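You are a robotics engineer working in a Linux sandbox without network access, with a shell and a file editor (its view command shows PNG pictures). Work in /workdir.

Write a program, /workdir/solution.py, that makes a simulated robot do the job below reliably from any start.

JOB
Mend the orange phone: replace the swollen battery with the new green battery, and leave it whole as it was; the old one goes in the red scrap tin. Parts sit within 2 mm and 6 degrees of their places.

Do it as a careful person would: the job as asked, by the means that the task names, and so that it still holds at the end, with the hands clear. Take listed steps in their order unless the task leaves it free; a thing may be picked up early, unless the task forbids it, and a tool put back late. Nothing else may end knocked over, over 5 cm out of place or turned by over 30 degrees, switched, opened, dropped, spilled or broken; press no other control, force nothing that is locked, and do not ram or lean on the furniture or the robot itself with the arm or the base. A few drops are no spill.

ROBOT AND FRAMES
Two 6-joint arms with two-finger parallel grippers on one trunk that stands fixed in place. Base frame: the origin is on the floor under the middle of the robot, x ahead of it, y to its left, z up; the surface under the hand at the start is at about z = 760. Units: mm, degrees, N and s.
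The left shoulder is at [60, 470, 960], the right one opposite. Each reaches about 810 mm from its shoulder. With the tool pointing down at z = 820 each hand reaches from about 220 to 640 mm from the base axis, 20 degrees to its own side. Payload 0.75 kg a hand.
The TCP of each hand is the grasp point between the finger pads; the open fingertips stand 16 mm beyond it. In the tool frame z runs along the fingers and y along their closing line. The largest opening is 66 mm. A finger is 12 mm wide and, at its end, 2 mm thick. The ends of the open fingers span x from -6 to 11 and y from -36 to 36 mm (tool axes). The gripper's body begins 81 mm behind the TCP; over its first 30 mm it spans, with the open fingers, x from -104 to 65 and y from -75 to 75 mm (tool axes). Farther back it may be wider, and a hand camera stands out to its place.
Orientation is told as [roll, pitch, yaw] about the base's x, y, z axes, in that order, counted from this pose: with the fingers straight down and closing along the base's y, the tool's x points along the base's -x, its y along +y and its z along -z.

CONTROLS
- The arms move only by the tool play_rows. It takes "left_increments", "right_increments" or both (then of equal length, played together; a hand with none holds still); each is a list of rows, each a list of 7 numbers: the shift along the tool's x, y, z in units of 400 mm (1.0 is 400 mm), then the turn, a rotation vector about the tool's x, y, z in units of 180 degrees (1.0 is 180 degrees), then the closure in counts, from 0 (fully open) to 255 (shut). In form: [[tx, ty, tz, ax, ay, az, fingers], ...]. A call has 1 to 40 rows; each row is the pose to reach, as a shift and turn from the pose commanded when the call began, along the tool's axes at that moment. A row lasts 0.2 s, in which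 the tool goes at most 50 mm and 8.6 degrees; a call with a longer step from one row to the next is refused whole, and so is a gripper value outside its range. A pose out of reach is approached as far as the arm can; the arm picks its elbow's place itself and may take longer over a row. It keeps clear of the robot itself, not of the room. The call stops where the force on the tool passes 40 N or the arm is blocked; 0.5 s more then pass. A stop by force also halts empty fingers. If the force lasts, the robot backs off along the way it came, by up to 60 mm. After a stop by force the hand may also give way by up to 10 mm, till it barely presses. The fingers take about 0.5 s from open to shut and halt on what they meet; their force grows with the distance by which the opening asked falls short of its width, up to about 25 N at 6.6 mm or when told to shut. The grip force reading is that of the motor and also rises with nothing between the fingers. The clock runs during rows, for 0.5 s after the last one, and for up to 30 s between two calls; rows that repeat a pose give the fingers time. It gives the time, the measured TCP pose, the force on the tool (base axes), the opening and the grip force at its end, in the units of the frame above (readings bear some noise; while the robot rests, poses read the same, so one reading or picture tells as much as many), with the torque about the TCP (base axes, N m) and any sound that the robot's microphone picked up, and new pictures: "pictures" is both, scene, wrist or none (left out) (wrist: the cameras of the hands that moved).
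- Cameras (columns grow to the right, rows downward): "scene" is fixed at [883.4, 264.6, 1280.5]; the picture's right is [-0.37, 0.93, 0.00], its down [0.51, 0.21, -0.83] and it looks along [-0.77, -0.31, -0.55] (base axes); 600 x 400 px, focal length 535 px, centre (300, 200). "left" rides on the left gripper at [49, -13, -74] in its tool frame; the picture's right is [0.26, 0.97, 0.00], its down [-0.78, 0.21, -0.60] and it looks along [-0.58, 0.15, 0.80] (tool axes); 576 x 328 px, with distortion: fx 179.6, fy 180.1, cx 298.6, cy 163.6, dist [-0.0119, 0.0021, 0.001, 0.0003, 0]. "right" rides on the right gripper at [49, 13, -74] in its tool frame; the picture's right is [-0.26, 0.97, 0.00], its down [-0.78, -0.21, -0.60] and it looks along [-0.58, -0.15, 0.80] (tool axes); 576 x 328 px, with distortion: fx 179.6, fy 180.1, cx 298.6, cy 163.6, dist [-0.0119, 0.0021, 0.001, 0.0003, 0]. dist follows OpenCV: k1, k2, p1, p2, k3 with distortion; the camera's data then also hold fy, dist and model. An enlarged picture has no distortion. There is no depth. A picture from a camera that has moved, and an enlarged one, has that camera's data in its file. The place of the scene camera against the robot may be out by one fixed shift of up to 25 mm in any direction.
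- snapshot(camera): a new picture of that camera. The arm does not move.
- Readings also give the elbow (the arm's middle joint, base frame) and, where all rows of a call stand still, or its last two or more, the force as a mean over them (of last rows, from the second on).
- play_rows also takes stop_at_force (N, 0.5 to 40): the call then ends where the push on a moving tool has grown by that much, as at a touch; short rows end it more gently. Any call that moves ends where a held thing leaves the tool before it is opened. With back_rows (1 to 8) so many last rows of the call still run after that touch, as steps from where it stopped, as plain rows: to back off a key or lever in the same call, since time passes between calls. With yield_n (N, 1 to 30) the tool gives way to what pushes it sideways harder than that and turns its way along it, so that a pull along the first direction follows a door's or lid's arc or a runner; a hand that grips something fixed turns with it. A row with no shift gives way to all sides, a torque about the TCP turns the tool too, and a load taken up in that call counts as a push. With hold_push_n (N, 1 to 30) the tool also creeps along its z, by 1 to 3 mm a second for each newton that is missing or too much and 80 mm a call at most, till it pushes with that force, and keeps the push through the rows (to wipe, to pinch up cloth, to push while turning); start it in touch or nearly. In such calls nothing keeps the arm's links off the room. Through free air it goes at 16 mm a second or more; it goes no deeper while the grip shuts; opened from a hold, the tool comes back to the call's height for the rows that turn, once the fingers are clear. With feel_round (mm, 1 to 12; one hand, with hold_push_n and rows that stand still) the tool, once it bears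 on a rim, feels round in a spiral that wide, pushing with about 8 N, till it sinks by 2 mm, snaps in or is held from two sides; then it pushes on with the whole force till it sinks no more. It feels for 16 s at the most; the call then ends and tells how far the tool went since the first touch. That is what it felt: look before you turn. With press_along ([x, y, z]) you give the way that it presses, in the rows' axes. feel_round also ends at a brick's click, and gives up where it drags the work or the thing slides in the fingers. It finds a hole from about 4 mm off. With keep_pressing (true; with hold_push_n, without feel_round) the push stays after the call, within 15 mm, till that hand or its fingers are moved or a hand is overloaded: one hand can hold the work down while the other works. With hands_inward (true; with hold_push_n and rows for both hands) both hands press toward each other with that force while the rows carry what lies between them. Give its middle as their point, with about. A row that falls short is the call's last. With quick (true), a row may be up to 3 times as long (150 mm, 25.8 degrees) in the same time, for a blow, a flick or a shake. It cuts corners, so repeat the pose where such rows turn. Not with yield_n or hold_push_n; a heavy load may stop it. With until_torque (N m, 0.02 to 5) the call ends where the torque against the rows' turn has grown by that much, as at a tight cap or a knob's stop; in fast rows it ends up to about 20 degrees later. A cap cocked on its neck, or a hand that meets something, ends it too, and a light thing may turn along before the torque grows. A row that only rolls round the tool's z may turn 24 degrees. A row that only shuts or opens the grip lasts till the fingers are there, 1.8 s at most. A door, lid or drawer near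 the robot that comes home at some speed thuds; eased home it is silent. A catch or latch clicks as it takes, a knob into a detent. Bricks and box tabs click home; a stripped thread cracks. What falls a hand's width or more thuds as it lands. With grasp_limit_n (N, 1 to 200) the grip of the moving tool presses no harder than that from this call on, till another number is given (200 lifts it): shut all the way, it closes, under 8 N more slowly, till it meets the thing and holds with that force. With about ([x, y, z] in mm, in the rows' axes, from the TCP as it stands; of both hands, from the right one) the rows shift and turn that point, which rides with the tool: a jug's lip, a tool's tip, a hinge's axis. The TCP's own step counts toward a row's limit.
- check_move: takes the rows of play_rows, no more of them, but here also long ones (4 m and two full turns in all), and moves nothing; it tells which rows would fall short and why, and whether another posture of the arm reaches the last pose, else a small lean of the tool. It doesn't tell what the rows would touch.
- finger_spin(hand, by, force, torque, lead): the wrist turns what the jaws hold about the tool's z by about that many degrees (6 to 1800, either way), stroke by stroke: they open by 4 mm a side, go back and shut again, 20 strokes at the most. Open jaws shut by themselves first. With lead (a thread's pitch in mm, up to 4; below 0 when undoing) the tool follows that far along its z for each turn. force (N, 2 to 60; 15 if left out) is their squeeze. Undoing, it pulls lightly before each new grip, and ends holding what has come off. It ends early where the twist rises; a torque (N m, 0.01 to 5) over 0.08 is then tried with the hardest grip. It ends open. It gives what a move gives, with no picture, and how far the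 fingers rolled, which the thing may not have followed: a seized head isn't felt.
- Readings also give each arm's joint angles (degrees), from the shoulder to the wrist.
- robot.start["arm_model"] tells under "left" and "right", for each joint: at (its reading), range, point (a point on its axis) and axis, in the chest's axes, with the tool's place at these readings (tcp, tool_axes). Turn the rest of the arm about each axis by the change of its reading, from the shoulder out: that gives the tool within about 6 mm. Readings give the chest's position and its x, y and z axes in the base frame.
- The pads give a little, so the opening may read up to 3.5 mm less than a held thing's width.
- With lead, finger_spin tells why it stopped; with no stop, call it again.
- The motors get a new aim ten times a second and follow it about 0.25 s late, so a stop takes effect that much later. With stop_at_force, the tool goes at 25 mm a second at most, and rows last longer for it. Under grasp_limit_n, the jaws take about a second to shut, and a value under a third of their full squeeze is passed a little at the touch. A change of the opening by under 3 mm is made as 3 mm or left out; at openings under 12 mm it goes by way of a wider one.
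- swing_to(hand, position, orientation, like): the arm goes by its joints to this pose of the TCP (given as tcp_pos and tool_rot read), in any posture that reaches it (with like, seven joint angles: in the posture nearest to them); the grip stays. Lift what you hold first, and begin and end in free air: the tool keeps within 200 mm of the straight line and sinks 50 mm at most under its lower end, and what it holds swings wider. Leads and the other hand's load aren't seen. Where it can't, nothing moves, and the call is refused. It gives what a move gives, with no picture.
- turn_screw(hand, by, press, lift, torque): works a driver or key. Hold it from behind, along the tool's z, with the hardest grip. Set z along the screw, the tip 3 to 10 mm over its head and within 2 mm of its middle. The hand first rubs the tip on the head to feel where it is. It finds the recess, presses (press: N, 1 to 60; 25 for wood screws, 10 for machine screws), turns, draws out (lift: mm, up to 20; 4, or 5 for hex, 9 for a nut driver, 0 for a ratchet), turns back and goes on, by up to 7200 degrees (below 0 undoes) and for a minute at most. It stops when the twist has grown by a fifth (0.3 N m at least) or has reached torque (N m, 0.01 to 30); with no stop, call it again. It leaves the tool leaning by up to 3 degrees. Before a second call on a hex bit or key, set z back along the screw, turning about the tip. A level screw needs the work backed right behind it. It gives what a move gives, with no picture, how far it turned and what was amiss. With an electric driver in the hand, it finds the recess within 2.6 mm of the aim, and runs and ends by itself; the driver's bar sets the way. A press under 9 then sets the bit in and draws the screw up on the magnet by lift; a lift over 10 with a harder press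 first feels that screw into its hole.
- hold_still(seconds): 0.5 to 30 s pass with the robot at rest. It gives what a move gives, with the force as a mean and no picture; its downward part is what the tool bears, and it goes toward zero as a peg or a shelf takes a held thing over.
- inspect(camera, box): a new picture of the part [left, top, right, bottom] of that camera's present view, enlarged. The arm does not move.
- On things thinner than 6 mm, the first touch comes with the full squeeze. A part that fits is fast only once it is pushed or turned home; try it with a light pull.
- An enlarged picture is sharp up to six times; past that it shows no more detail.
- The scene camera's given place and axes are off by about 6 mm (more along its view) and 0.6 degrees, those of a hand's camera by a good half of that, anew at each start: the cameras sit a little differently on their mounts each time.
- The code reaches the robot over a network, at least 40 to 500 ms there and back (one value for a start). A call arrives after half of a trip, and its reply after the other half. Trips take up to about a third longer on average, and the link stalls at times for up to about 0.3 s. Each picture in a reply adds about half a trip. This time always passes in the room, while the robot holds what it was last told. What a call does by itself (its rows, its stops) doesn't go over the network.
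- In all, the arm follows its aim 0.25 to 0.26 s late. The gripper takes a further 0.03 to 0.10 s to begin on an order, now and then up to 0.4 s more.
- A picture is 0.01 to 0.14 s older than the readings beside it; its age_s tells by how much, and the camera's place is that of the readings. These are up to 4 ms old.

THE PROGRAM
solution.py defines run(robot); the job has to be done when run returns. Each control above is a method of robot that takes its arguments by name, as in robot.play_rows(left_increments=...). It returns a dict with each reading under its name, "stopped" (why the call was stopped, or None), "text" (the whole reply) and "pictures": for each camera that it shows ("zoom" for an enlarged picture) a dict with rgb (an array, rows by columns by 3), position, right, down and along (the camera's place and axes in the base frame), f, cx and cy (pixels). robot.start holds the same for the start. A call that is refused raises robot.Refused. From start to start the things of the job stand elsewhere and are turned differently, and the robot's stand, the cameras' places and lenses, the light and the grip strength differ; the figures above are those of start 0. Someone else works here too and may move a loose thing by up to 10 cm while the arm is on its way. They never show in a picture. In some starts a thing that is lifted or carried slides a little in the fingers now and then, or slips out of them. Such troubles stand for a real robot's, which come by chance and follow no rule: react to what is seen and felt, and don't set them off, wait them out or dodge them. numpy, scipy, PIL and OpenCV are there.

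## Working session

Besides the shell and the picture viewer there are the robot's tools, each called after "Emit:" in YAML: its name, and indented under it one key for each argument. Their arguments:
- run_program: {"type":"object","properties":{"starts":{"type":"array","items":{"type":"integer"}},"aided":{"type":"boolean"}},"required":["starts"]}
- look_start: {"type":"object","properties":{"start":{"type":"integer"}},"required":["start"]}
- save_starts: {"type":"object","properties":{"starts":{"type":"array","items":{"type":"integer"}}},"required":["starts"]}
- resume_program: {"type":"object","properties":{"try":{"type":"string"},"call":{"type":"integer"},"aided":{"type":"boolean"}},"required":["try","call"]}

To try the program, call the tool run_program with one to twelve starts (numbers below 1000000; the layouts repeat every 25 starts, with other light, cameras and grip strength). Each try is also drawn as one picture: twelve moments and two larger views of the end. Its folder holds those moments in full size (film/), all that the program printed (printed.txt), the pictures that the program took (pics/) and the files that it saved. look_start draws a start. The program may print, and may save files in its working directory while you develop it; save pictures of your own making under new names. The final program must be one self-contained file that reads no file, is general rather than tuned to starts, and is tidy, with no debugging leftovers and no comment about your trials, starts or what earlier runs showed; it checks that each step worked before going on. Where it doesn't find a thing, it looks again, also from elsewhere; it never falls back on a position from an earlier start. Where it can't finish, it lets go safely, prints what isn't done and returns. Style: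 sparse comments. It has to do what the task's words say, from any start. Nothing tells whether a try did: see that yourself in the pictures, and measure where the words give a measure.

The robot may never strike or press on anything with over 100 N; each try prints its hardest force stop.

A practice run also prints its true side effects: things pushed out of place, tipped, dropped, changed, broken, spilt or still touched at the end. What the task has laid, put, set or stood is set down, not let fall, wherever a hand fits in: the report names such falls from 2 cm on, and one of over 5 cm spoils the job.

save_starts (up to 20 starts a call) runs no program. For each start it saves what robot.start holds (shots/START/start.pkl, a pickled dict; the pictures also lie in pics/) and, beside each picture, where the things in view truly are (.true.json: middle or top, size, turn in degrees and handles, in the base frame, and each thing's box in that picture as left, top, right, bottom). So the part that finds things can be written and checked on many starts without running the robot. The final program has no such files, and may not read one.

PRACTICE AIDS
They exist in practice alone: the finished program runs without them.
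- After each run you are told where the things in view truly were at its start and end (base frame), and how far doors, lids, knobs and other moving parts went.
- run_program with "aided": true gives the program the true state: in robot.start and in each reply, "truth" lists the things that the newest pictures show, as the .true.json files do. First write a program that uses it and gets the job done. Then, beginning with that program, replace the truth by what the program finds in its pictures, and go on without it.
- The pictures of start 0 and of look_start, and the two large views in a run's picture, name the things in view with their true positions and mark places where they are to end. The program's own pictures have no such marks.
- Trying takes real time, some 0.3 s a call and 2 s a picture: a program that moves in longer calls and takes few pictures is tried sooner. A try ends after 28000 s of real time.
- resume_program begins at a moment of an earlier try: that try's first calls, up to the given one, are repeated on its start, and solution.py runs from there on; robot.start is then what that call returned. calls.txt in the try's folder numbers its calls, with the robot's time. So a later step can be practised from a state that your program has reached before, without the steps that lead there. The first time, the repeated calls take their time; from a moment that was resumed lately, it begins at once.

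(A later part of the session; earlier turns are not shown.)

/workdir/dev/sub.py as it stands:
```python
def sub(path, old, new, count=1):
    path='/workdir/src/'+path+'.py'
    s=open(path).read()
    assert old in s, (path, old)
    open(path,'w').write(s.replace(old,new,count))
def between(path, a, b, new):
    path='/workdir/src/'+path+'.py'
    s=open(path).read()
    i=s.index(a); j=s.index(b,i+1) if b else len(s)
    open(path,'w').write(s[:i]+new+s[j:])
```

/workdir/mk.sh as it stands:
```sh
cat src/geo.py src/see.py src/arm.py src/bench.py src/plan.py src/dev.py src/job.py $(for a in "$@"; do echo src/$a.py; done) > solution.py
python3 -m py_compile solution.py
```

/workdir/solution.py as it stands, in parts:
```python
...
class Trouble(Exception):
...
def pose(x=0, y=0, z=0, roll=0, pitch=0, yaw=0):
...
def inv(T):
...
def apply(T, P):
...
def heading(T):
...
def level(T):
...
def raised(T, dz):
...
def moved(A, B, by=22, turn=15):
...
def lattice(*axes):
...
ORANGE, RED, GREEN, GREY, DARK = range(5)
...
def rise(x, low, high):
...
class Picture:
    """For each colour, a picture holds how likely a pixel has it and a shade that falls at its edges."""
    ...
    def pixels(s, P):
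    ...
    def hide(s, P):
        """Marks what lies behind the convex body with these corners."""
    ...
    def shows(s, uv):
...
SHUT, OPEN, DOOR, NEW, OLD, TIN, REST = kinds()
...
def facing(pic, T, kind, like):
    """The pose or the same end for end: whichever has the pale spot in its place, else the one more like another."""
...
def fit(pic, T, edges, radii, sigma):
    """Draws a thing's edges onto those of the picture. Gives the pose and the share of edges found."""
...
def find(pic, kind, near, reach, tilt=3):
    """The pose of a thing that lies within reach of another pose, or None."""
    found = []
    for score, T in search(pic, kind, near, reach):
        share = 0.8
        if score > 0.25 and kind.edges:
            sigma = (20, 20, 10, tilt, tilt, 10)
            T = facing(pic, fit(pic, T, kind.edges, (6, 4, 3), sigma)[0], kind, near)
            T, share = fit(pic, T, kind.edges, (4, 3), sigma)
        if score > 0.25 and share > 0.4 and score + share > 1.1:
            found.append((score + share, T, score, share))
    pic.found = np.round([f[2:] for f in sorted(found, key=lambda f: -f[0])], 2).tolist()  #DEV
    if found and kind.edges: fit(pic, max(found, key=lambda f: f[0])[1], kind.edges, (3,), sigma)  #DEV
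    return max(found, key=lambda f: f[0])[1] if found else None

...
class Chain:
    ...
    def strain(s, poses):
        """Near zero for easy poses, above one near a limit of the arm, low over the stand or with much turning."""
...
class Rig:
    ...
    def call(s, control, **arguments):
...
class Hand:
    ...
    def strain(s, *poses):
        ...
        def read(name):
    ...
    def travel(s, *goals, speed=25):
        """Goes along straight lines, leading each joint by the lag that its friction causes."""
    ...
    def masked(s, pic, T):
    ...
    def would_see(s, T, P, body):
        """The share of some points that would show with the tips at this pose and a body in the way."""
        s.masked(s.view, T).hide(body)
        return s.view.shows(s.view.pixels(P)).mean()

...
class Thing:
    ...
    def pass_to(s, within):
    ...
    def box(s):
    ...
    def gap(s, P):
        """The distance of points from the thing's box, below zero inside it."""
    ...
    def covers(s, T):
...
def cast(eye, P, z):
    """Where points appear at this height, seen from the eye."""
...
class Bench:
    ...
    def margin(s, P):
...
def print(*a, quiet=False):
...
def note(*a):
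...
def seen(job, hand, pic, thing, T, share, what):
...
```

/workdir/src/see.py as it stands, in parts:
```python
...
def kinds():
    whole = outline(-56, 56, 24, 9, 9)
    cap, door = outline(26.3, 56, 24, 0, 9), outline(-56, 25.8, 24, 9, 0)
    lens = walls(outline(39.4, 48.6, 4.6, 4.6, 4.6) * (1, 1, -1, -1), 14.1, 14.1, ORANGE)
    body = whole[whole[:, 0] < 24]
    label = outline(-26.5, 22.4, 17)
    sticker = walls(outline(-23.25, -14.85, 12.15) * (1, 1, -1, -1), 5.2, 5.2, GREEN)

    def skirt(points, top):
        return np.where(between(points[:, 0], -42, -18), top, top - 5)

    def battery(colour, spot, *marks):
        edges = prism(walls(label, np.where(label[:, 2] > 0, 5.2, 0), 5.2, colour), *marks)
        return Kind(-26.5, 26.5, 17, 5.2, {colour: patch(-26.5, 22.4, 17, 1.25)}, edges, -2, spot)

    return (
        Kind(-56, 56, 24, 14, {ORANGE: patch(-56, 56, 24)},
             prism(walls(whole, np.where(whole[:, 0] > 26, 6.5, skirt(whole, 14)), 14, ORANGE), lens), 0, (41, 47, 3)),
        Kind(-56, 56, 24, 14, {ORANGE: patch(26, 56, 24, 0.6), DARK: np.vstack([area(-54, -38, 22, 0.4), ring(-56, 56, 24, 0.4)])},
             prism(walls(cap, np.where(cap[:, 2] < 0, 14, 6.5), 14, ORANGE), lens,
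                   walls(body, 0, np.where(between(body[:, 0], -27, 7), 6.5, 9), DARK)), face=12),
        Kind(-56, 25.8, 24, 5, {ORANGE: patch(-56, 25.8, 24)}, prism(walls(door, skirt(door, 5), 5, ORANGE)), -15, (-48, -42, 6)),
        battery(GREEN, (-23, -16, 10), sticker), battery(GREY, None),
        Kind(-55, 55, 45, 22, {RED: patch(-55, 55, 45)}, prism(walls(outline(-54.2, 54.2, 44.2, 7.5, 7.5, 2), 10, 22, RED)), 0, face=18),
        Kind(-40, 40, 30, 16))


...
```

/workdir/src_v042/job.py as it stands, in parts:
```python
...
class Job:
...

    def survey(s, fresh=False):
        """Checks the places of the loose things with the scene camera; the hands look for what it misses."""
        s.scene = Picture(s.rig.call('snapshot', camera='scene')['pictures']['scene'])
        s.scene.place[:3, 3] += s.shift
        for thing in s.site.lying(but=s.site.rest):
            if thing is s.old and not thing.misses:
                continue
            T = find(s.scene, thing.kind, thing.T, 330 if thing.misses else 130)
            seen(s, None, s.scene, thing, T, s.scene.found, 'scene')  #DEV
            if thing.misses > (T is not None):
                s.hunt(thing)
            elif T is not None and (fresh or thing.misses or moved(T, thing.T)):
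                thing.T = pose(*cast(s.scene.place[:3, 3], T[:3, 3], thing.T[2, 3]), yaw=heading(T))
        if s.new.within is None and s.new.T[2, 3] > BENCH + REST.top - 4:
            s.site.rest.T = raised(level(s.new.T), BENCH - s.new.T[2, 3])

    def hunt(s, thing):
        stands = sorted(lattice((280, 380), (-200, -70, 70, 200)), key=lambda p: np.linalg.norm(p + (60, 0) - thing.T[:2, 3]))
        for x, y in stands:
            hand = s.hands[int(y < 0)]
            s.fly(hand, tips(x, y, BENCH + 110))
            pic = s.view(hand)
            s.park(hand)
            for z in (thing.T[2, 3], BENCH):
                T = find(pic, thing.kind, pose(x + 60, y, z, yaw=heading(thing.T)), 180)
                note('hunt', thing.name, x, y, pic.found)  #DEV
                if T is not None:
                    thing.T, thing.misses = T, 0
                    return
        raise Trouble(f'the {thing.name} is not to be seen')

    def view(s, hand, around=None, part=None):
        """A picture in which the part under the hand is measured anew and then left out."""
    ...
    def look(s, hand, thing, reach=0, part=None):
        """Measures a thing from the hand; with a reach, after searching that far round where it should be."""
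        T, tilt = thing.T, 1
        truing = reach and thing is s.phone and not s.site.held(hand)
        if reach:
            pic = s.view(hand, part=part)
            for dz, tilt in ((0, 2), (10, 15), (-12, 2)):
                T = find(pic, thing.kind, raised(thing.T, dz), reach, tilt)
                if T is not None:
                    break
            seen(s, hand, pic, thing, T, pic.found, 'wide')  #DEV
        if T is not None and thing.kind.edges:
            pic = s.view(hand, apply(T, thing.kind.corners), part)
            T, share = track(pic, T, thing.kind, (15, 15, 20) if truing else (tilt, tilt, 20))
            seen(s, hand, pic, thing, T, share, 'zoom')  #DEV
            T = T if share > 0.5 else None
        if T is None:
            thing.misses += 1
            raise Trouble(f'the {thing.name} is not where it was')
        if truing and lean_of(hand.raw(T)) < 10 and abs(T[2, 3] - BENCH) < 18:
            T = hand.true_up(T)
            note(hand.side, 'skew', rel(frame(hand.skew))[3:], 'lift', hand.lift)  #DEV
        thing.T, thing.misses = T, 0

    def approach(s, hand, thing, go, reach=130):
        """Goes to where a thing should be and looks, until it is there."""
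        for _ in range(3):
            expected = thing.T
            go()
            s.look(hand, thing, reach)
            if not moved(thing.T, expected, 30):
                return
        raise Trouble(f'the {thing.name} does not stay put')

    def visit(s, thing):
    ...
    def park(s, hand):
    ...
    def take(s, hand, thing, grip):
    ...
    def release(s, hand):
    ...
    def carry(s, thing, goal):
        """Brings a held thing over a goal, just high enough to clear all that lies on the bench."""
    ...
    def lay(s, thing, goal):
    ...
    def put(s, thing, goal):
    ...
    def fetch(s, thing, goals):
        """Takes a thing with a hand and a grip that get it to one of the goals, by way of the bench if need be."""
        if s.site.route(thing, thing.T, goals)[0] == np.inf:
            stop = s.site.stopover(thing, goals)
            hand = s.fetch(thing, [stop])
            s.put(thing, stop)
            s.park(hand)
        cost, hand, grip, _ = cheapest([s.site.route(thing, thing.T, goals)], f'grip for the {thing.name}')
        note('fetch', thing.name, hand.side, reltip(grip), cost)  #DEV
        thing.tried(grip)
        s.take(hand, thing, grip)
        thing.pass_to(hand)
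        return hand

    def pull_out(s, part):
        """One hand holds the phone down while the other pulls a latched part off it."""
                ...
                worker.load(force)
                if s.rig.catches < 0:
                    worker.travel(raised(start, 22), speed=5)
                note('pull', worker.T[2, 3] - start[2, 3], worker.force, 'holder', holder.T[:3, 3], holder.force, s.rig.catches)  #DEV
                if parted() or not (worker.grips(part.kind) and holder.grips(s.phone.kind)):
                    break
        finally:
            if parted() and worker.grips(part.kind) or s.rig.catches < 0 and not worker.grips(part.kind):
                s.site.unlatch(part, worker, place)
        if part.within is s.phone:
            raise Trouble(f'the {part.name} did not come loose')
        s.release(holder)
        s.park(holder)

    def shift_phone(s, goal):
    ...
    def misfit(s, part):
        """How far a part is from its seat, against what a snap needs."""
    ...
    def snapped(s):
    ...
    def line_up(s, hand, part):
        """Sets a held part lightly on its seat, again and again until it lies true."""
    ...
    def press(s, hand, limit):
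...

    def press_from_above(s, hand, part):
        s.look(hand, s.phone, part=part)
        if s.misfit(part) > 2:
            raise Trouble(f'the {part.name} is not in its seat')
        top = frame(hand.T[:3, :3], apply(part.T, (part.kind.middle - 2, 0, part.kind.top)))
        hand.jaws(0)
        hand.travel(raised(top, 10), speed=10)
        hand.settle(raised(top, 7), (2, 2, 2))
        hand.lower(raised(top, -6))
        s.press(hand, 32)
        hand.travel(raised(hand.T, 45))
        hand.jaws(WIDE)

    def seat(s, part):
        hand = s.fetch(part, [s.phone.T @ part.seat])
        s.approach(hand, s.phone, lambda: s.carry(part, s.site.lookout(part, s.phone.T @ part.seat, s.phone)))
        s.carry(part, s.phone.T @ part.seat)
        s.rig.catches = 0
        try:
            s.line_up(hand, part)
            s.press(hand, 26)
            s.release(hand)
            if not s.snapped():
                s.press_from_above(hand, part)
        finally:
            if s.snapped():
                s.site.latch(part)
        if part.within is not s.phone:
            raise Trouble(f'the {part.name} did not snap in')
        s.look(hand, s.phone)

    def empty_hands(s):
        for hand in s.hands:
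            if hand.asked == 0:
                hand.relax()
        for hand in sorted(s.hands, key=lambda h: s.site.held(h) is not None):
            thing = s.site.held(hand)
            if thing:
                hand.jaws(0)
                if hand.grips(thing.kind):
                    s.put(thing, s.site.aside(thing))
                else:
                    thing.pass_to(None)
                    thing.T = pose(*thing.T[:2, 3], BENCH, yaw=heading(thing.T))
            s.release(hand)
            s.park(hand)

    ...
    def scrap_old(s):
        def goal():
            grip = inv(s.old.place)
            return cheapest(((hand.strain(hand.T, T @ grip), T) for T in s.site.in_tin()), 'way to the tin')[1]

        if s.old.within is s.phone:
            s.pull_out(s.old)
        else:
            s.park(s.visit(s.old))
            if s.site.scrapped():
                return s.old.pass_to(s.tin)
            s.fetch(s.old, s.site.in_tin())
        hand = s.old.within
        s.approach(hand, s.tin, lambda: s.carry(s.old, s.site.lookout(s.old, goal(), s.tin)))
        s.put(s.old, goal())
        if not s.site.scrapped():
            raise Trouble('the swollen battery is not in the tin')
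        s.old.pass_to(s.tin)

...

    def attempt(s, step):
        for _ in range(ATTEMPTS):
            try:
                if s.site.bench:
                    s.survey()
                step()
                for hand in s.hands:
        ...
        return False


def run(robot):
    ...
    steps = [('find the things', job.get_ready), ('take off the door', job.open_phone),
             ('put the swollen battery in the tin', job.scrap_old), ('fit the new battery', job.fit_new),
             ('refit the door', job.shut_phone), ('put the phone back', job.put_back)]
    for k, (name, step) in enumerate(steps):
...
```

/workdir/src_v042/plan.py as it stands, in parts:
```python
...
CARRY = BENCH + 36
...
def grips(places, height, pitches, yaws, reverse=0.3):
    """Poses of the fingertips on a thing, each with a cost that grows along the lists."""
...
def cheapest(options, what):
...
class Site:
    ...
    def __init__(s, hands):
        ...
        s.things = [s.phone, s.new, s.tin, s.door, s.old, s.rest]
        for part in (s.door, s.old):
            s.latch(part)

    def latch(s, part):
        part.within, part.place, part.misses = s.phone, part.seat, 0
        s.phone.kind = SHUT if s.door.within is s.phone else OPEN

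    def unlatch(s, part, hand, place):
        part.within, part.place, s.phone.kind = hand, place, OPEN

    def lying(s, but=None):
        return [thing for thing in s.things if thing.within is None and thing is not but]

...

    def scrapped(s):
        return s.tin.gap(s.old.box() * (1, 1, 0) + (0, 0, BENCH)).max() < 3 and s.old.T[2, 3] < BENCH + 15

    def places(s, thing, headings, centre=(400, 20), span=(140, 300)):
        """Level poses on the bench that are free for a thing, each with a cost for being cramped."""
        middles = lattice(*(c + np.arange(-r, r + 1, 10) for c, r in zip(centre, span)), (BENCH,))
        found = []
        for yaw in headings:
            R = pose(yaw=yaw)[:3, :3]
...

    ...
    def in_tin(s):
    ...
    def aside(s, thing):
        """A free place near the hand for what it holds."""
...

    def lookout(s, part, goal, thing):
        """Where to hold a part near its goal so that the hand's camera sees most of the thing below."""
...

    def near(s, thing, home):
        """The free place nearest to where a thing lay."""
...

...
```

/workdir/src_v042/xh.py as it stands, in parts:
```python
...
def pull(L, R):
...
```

View /workdir/pics/m.png

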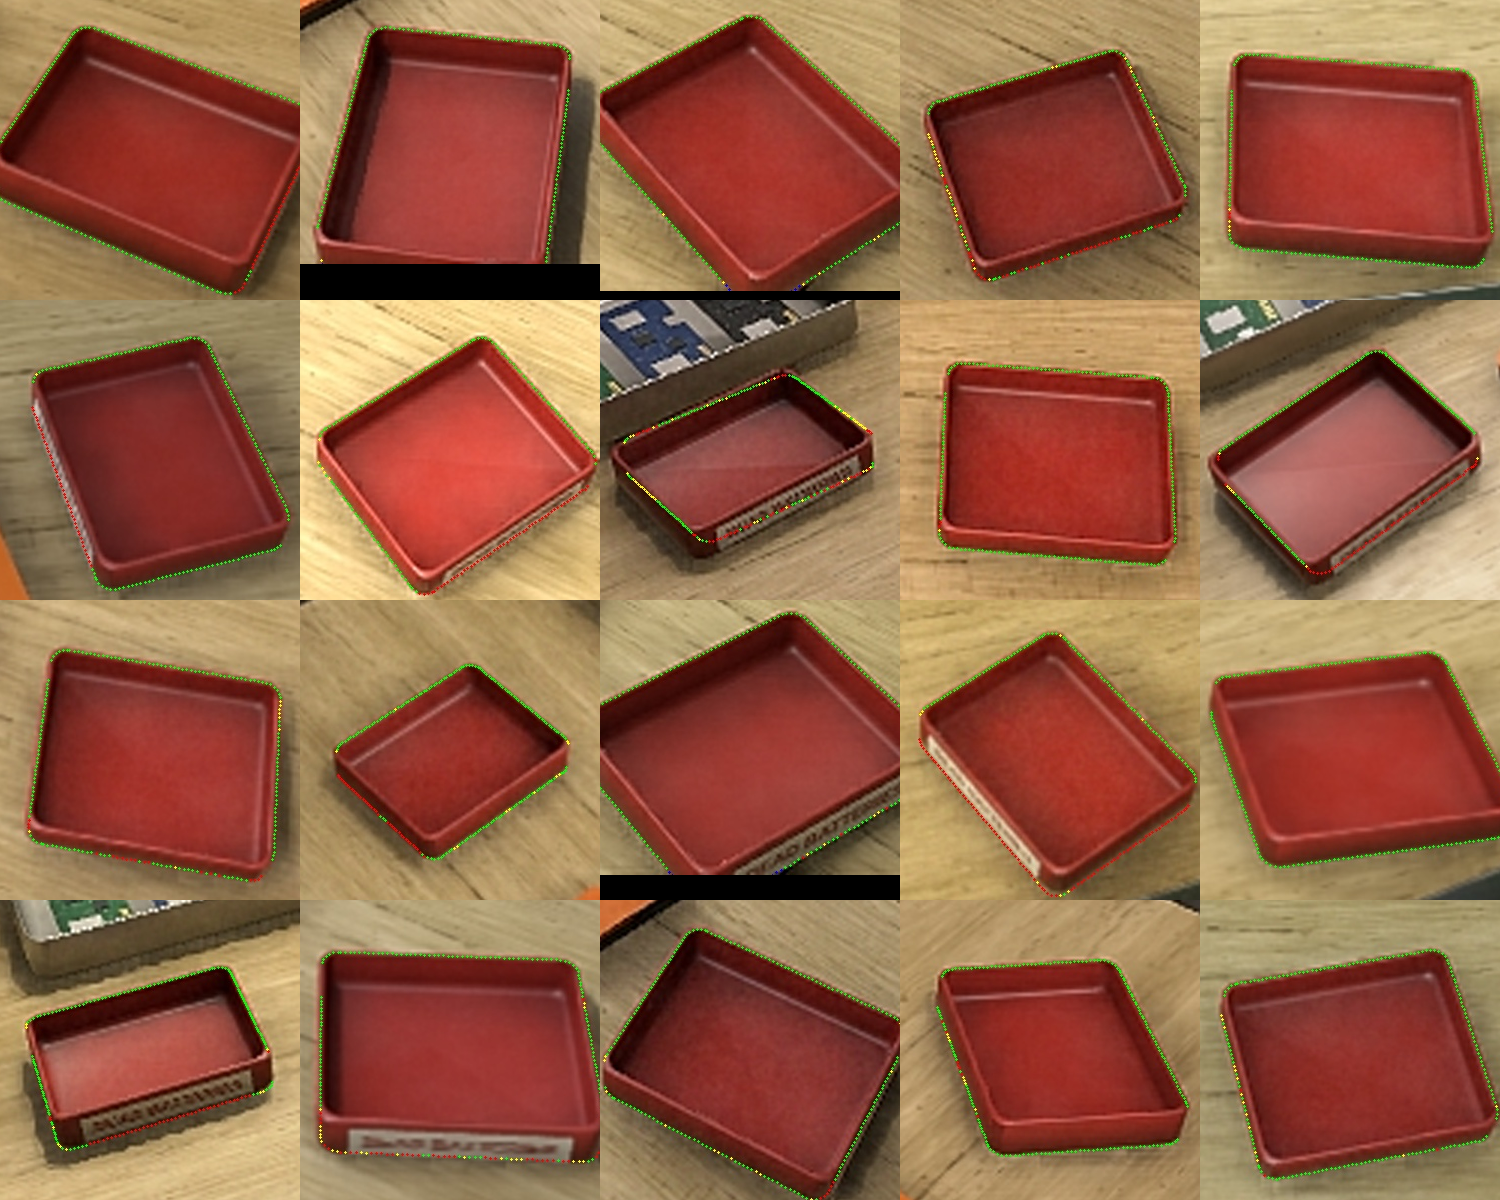

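```bash
cd /workdir && cat > /tmp/e4.py <<'EOF'
exec(open('/workdir/dev/sub.py').read())
sub('see', "7.5, 7.5, 2), 10, 22, RED))", "7.5, 7.5, 2), 5, 22, RED))")
sub('see', """        share = 0.8
        if score > 0.25 and kind.edges:
            sigma = (20, 20, 10, tilt, tilt, 10)
            T = facing(pic, fit(pic, T, kind.edges, (6, 4, 3), sigma)[0], kind, near)
            T, share = fit(pic, T, kind.edges, (4, 3), sigma)
        if score > 0.25 and share > 0.4 and score + share > 1.1:
            found.append((score + share, T, score, share))
""", """        if score > 0.25:
            T = facing(pic, fit(pic, T, kind.edges, (6, 4, 3), sigma)[0], kind, near)
            T, share = fit(pic, T, kind.edges, (4, 3), sigma)
            if share > 0.4 and score + share > 1.1:
                found.append((score + share, T))
                found[-1] += (score, share)  #DEV
""")
sub('see', "    found = []\n    for score, T in search", "    found, sigma = [], (20, 20, 10, tilt, tilt, 10)\n    for score, T in search")
sub('see', "    if found and kind.edges: fit(", "    if found: fit(")
sub('arm', '''        """The share of some points that would show with the tips at this pose and a body in the way."""
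        s.masked(s.view, T).hide(body)
        return s.view.shows(s.view.pixels(P)).mean()''', '''        """Which points would show with the tips at this pose and a body in the way."""
        s.masked(s.view, T).hide(body)
        return s.view.shows(s.view.pixels(P))''')
between('plan', "        for part in (s.door, s.old):\n            s.latch", "    def lying(", """        for part in (s.door, s.old):
            s.assign(part, s.phone, part.seat)

    def assign(s, thing, within, place):
        thing.within, thing.place, thing.misses = within, place, 0
        s.phone.kind = SHUT if s.door.within is s.phone else OPEN

""")
between('plan', "    def scrapped(", "    def places(", """    def scrapped(s):
        return s.tin.gap(s.old.box() * (1, 1, 0)).max() < -2 and (s.old.T - s.tin.T)[2, 3] < 9

""")
between('plan', "    def lookout(", "    def near(", '''    def lookout(s, part):
        """Where to hold a part near its seat so that the hand sees most of the phone; after a miss, a new place."""
        hand, grip, seat = part.within, inv(part.place), s.phone.T @ part.seat
        marks = np.vstack(list(OPEN.patches.values()))[::5]
        P = apply(raised(s.phone.T, OPEN.face), marks * (1, 1, 0))
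        options = []
        for u, v in lattice(range(-45, 46, 15), range(-75, 76, 25)):
            T = pose(*seat[:2, 3], CARRY, yaw=heading(seat)) @ pose(u, v)
            unseen = np.average(~hand.would_see(T @ grip, P, apply(T, part.kind.corners)), weights=np.abs(marks[:, 2]))
            overhang = rise(s.bench.margin(apply(T, part.kind.sole)).min(), 25, 0)
            way = np.linalg.norm((T - part.T)[:2, 3])
            options.append((5 * (unseen + overhang) + hand.strain(T @ grip) + way / 300 + s.phone.misses * (way < 40), T))
        return cheapest(options, 'view of the phone')[1]

''')
between('job', "    def survey(", "        if s.new.within is None and s.new.T[2, 3]", '''    def glance(s, things, fresh=False):
        """Checks with the scene camera where these things lie, and gives those that it sees."""
        s.scene = Picture(s.rig.call('snapshot', camera='scene')['pictures']['scene'])
        s.scene.place[:3, 3] += s.shift
        for held in filter(None, map(s.site.held, s.hands)):
            s.scene.hide(held.box())
        found = {thing: find(s.scene, thing.kind, thing.T, 330 if thing.misses else 130) for thing in things}
        for thing, T in found.items():
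            seen(s, None, s.scene, thing, T, 0, 'scene')  #DEV
            if T is not None and (fresh or thing.misses or moved(T, thing.T)):
                thing.T = pose(*cast(s.scene.place[:3, 3], T[:3, 3], thing.T[2, 3]), yaw=heading(T))
        return [thing for thing in things if found[thing] is not None]

    def survey(s, fresh=False):
        """Finds the loose things again; the hands look for what stays missing."""
        things = [thing for thing in s.site.lying(but=s.site.rest) if thing is not s.old or thing.misses]
        found = s.glance(things, fresh)
        for thing in things:
            if thing.misses > (thing in found):
                s.hunt(thing)
''')
sub('job', "        if T is not None and thing.kind.edges:\n", "        if T is not None:\n")
between('job', "        for _ in range(3):\n            expected = thing.T", "        raise Trouble(f'the {thing.name} does not stay put')", """        for looks_left in (2, 1, 0):
            expected = thing.T
            go()
            try:
                s.look(hand, thing, reach)
            except Trouble:
                if not (looks_left and s.site.held(hand)):
                    raise
                s.glance([thing])
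            else:
                if not moved(thing.T, expected, 30):
                    return
""")
sub('job', """        s.take(hand, thing, grip)
        thing.pass_to(hand)
""", """        s.take(hand, thing, grip)
        s.site.assign(thing, hand, inv(hand.T) @ thing.T)
""")
sub('job', "s.site.unlatch(part, worker, place)", "s.site.assign(part, worker, place)")
between('job', "    def seat(", "    def empty_hands(", '''    def tug(s, hand, part):
        """Lifts a part that lies on the phone; if the phone comes along, it is fast and is set down again."""
        home = level(s.phone.T)
        hand.travel(raised(hand.T, 12), speed=4)
        s.phone.T = raised(s.phone.T, 6)
        s.look(hand, s.phone, 40)
        note('tug', (part.T - s.phone.T @ part.seat)[:3, 3])  #DEV
        if np.linalg.norm((part.T - s.phone.T @ part.seat)[:3, 3]) > 6:
            return False
        s.rig.catches = 1
        s.site.assign(part, s.phone, part.seat)
        s.phone.pass_to(hand)
        s.lay(s.phone, home)
        return True

    def seat(s, part):
        """Fits a part and presses it home. If no snap is heard, the next attempt tries it with a light pull."""
        if part.within is s.phone and s.snapped():
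            return
        hand = s.fetch(part, [s.phone.T @ part.seat])
        if s.phone.covers(part.T) and s.tug(hand, part):
            return
        s.approach(hand, s.phone, lambda: s.carry(part, s.site.lookout(part)))
        s.carry(part, s.phone.T @ part.seat)
        s.rig.catches, seated = 0, False
        try:
            s.line_up(hand, part)
            s.press(hand, 26)
            s.release(hand)
            if not s.snapped():
                s.press_from_above(hand, part)
                seated = s.in_seat(hand, part)
        finally:
            if seated or s.snapped():
                s.site.assign(part, s.phone, part.seat)
        if not s.snapped():
            raise Trouble(f'the {part.name} was not heard to snap in')
        s.look(hand, s.phone)

''')
sub('job', """    def press_from_above(s, hand, part):
        s.look(hand, s.phone, part=part)
        if s.misfit(part) > 2:
""", """    def in_seat(s, hand, part):
        s.look(hand, s.phone, part=part)
        return s.misfit(part) < 2

    def press_from_above(s, hand, part):
        if not s.in_seat(hand, part):
""")
sub('job', """                if hand.grips(thing.kind):
                    s.put(thing, s.site.aside(thing))
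""", """                if hand.grips(thing.kind):
                    s.glance([other for other in s.site.lying() if other.misses and other.kind.edges])
                    s.put(thing, s.site.aside(thing))
""")
between('job', "        if s.old.within is s.phone:\n            s.pull_out(s.old)", "    def attempt(", '''        def landed(hand):
            if s.tin.covers(s.old.T):
                s.look(hand, s.tin, 40)
            if s.site.scrapped():
                s.old.pass_to(s.tin)
            return s.old.within is s.tin

        if s.old.within is s.phone:
            s.pull_out(s.old)
        elif s.old.within is None:
            hand = s.visit(s.old)
            if not landed(hand):
                s.park(hand)
                s.fetch(s.old, s.site.in_tin())
        if s.old.within in s.hands:
            hand = s.old.within
            s.approach(hand, s.tin, lambda: s.carry(s.old, goal()))
            s.put(s.old, goal())
            if not landed(hand):
                raise Trouble('the swollen battery does not lie flat in the tin')

    def put_back(s):
        s.seat(s.door)
        if s.home is not None and moved(s.phone.T, s.site.near(s.phone, s.home)):
            s.shift_phone(s.site.near(s.phone, s.home))
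        if not s.snapped():
            raise Trouble('the door has come loose again')

''')
sub('job', "('fit the new battery', job.fit_new),\n             ('refit the door', job.shut_phone)", "('fit the new battery', lambda: job.seat(job.new)),\n             ('refit the door', lambda: job.seat(job.door))")
EOF
python3 /tmp/e4.py && sh mk.sh && grep -n "latch\|fit_new\|shut_phone" src/plan.py src/job.py; python3 -m pyflakes solution.py 2>&1 | head
```

```text
src/job.py:197:        """One hand holds the phone down while the other pulls a latched part off it."""
python3.13: No module named pyflakes
```

```bash
cd /workdir && cat > /tmp/e5.py <<'EOF'
exec(open('/workdir/dev/sub.py').read())
sub('plan', "    def scrapped(s):\n", "    def scrapped(s):\n        note('scrapped', s.tin.gap(s.old.box() * (1, 1, 0)).max(), (s.old.T - s.tin.T)[2, 3])  #DEV\n")
EOF
python3 /tmp/e5.py && sh mk.sh && cat > dev/names.py <<'EOF'
import ast,sys,re,builtins
src=open(sys.argv[1]).read(); tree=ast.parse(src)
defs=set(); used=set(); attrs_set=set(); attrs_used=set()
for n in ast.walk(tree):
    if isinstance(n,(ast.FunctionDef,ast.ClassDef)): defs.add(n.name)
    elif isinstance(n,ast.Name): (defs if isinstance(n.ctx,ast.Store) else used).add(n.id)
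    elif isinstance(n,ast.arg): defs.add(n.arg)
    elif isinstance(n,ast.Attribute): (attrs_set if isinstance(n.ctx,ast.Store) else attrs_used).add(n.attr)
    elif isinstance(n,ast.alias): defs.add((n.asname or n.name).split('.')[0])
    elif isinstance(n,ast.ExceptHandler) and n.name: defs.add(n.name)
print('undefined',sorted(used-defs-set(dir(builtins))))
print('unused',sorted(defs-used-attrs_used))
print('attrs never read',sorted(attrs_set-attrs_used))
own=set(re.findall(r'\b(?:s|site|hand|job|worker|holder|rig|h)\.(\w+)',src))
print('attrs unknown',sorted(own-defs-attrs_set))
EOF
python3 dev/names.py solution.py
```

```text
undefined []
unused ['__getattr__', '__init__', 'os', 'persistent_id', 'reducer_override', 'true']
attrs never read ['SOL', 'last', 'persistent_load', 'seen']
attrs unknown []
```

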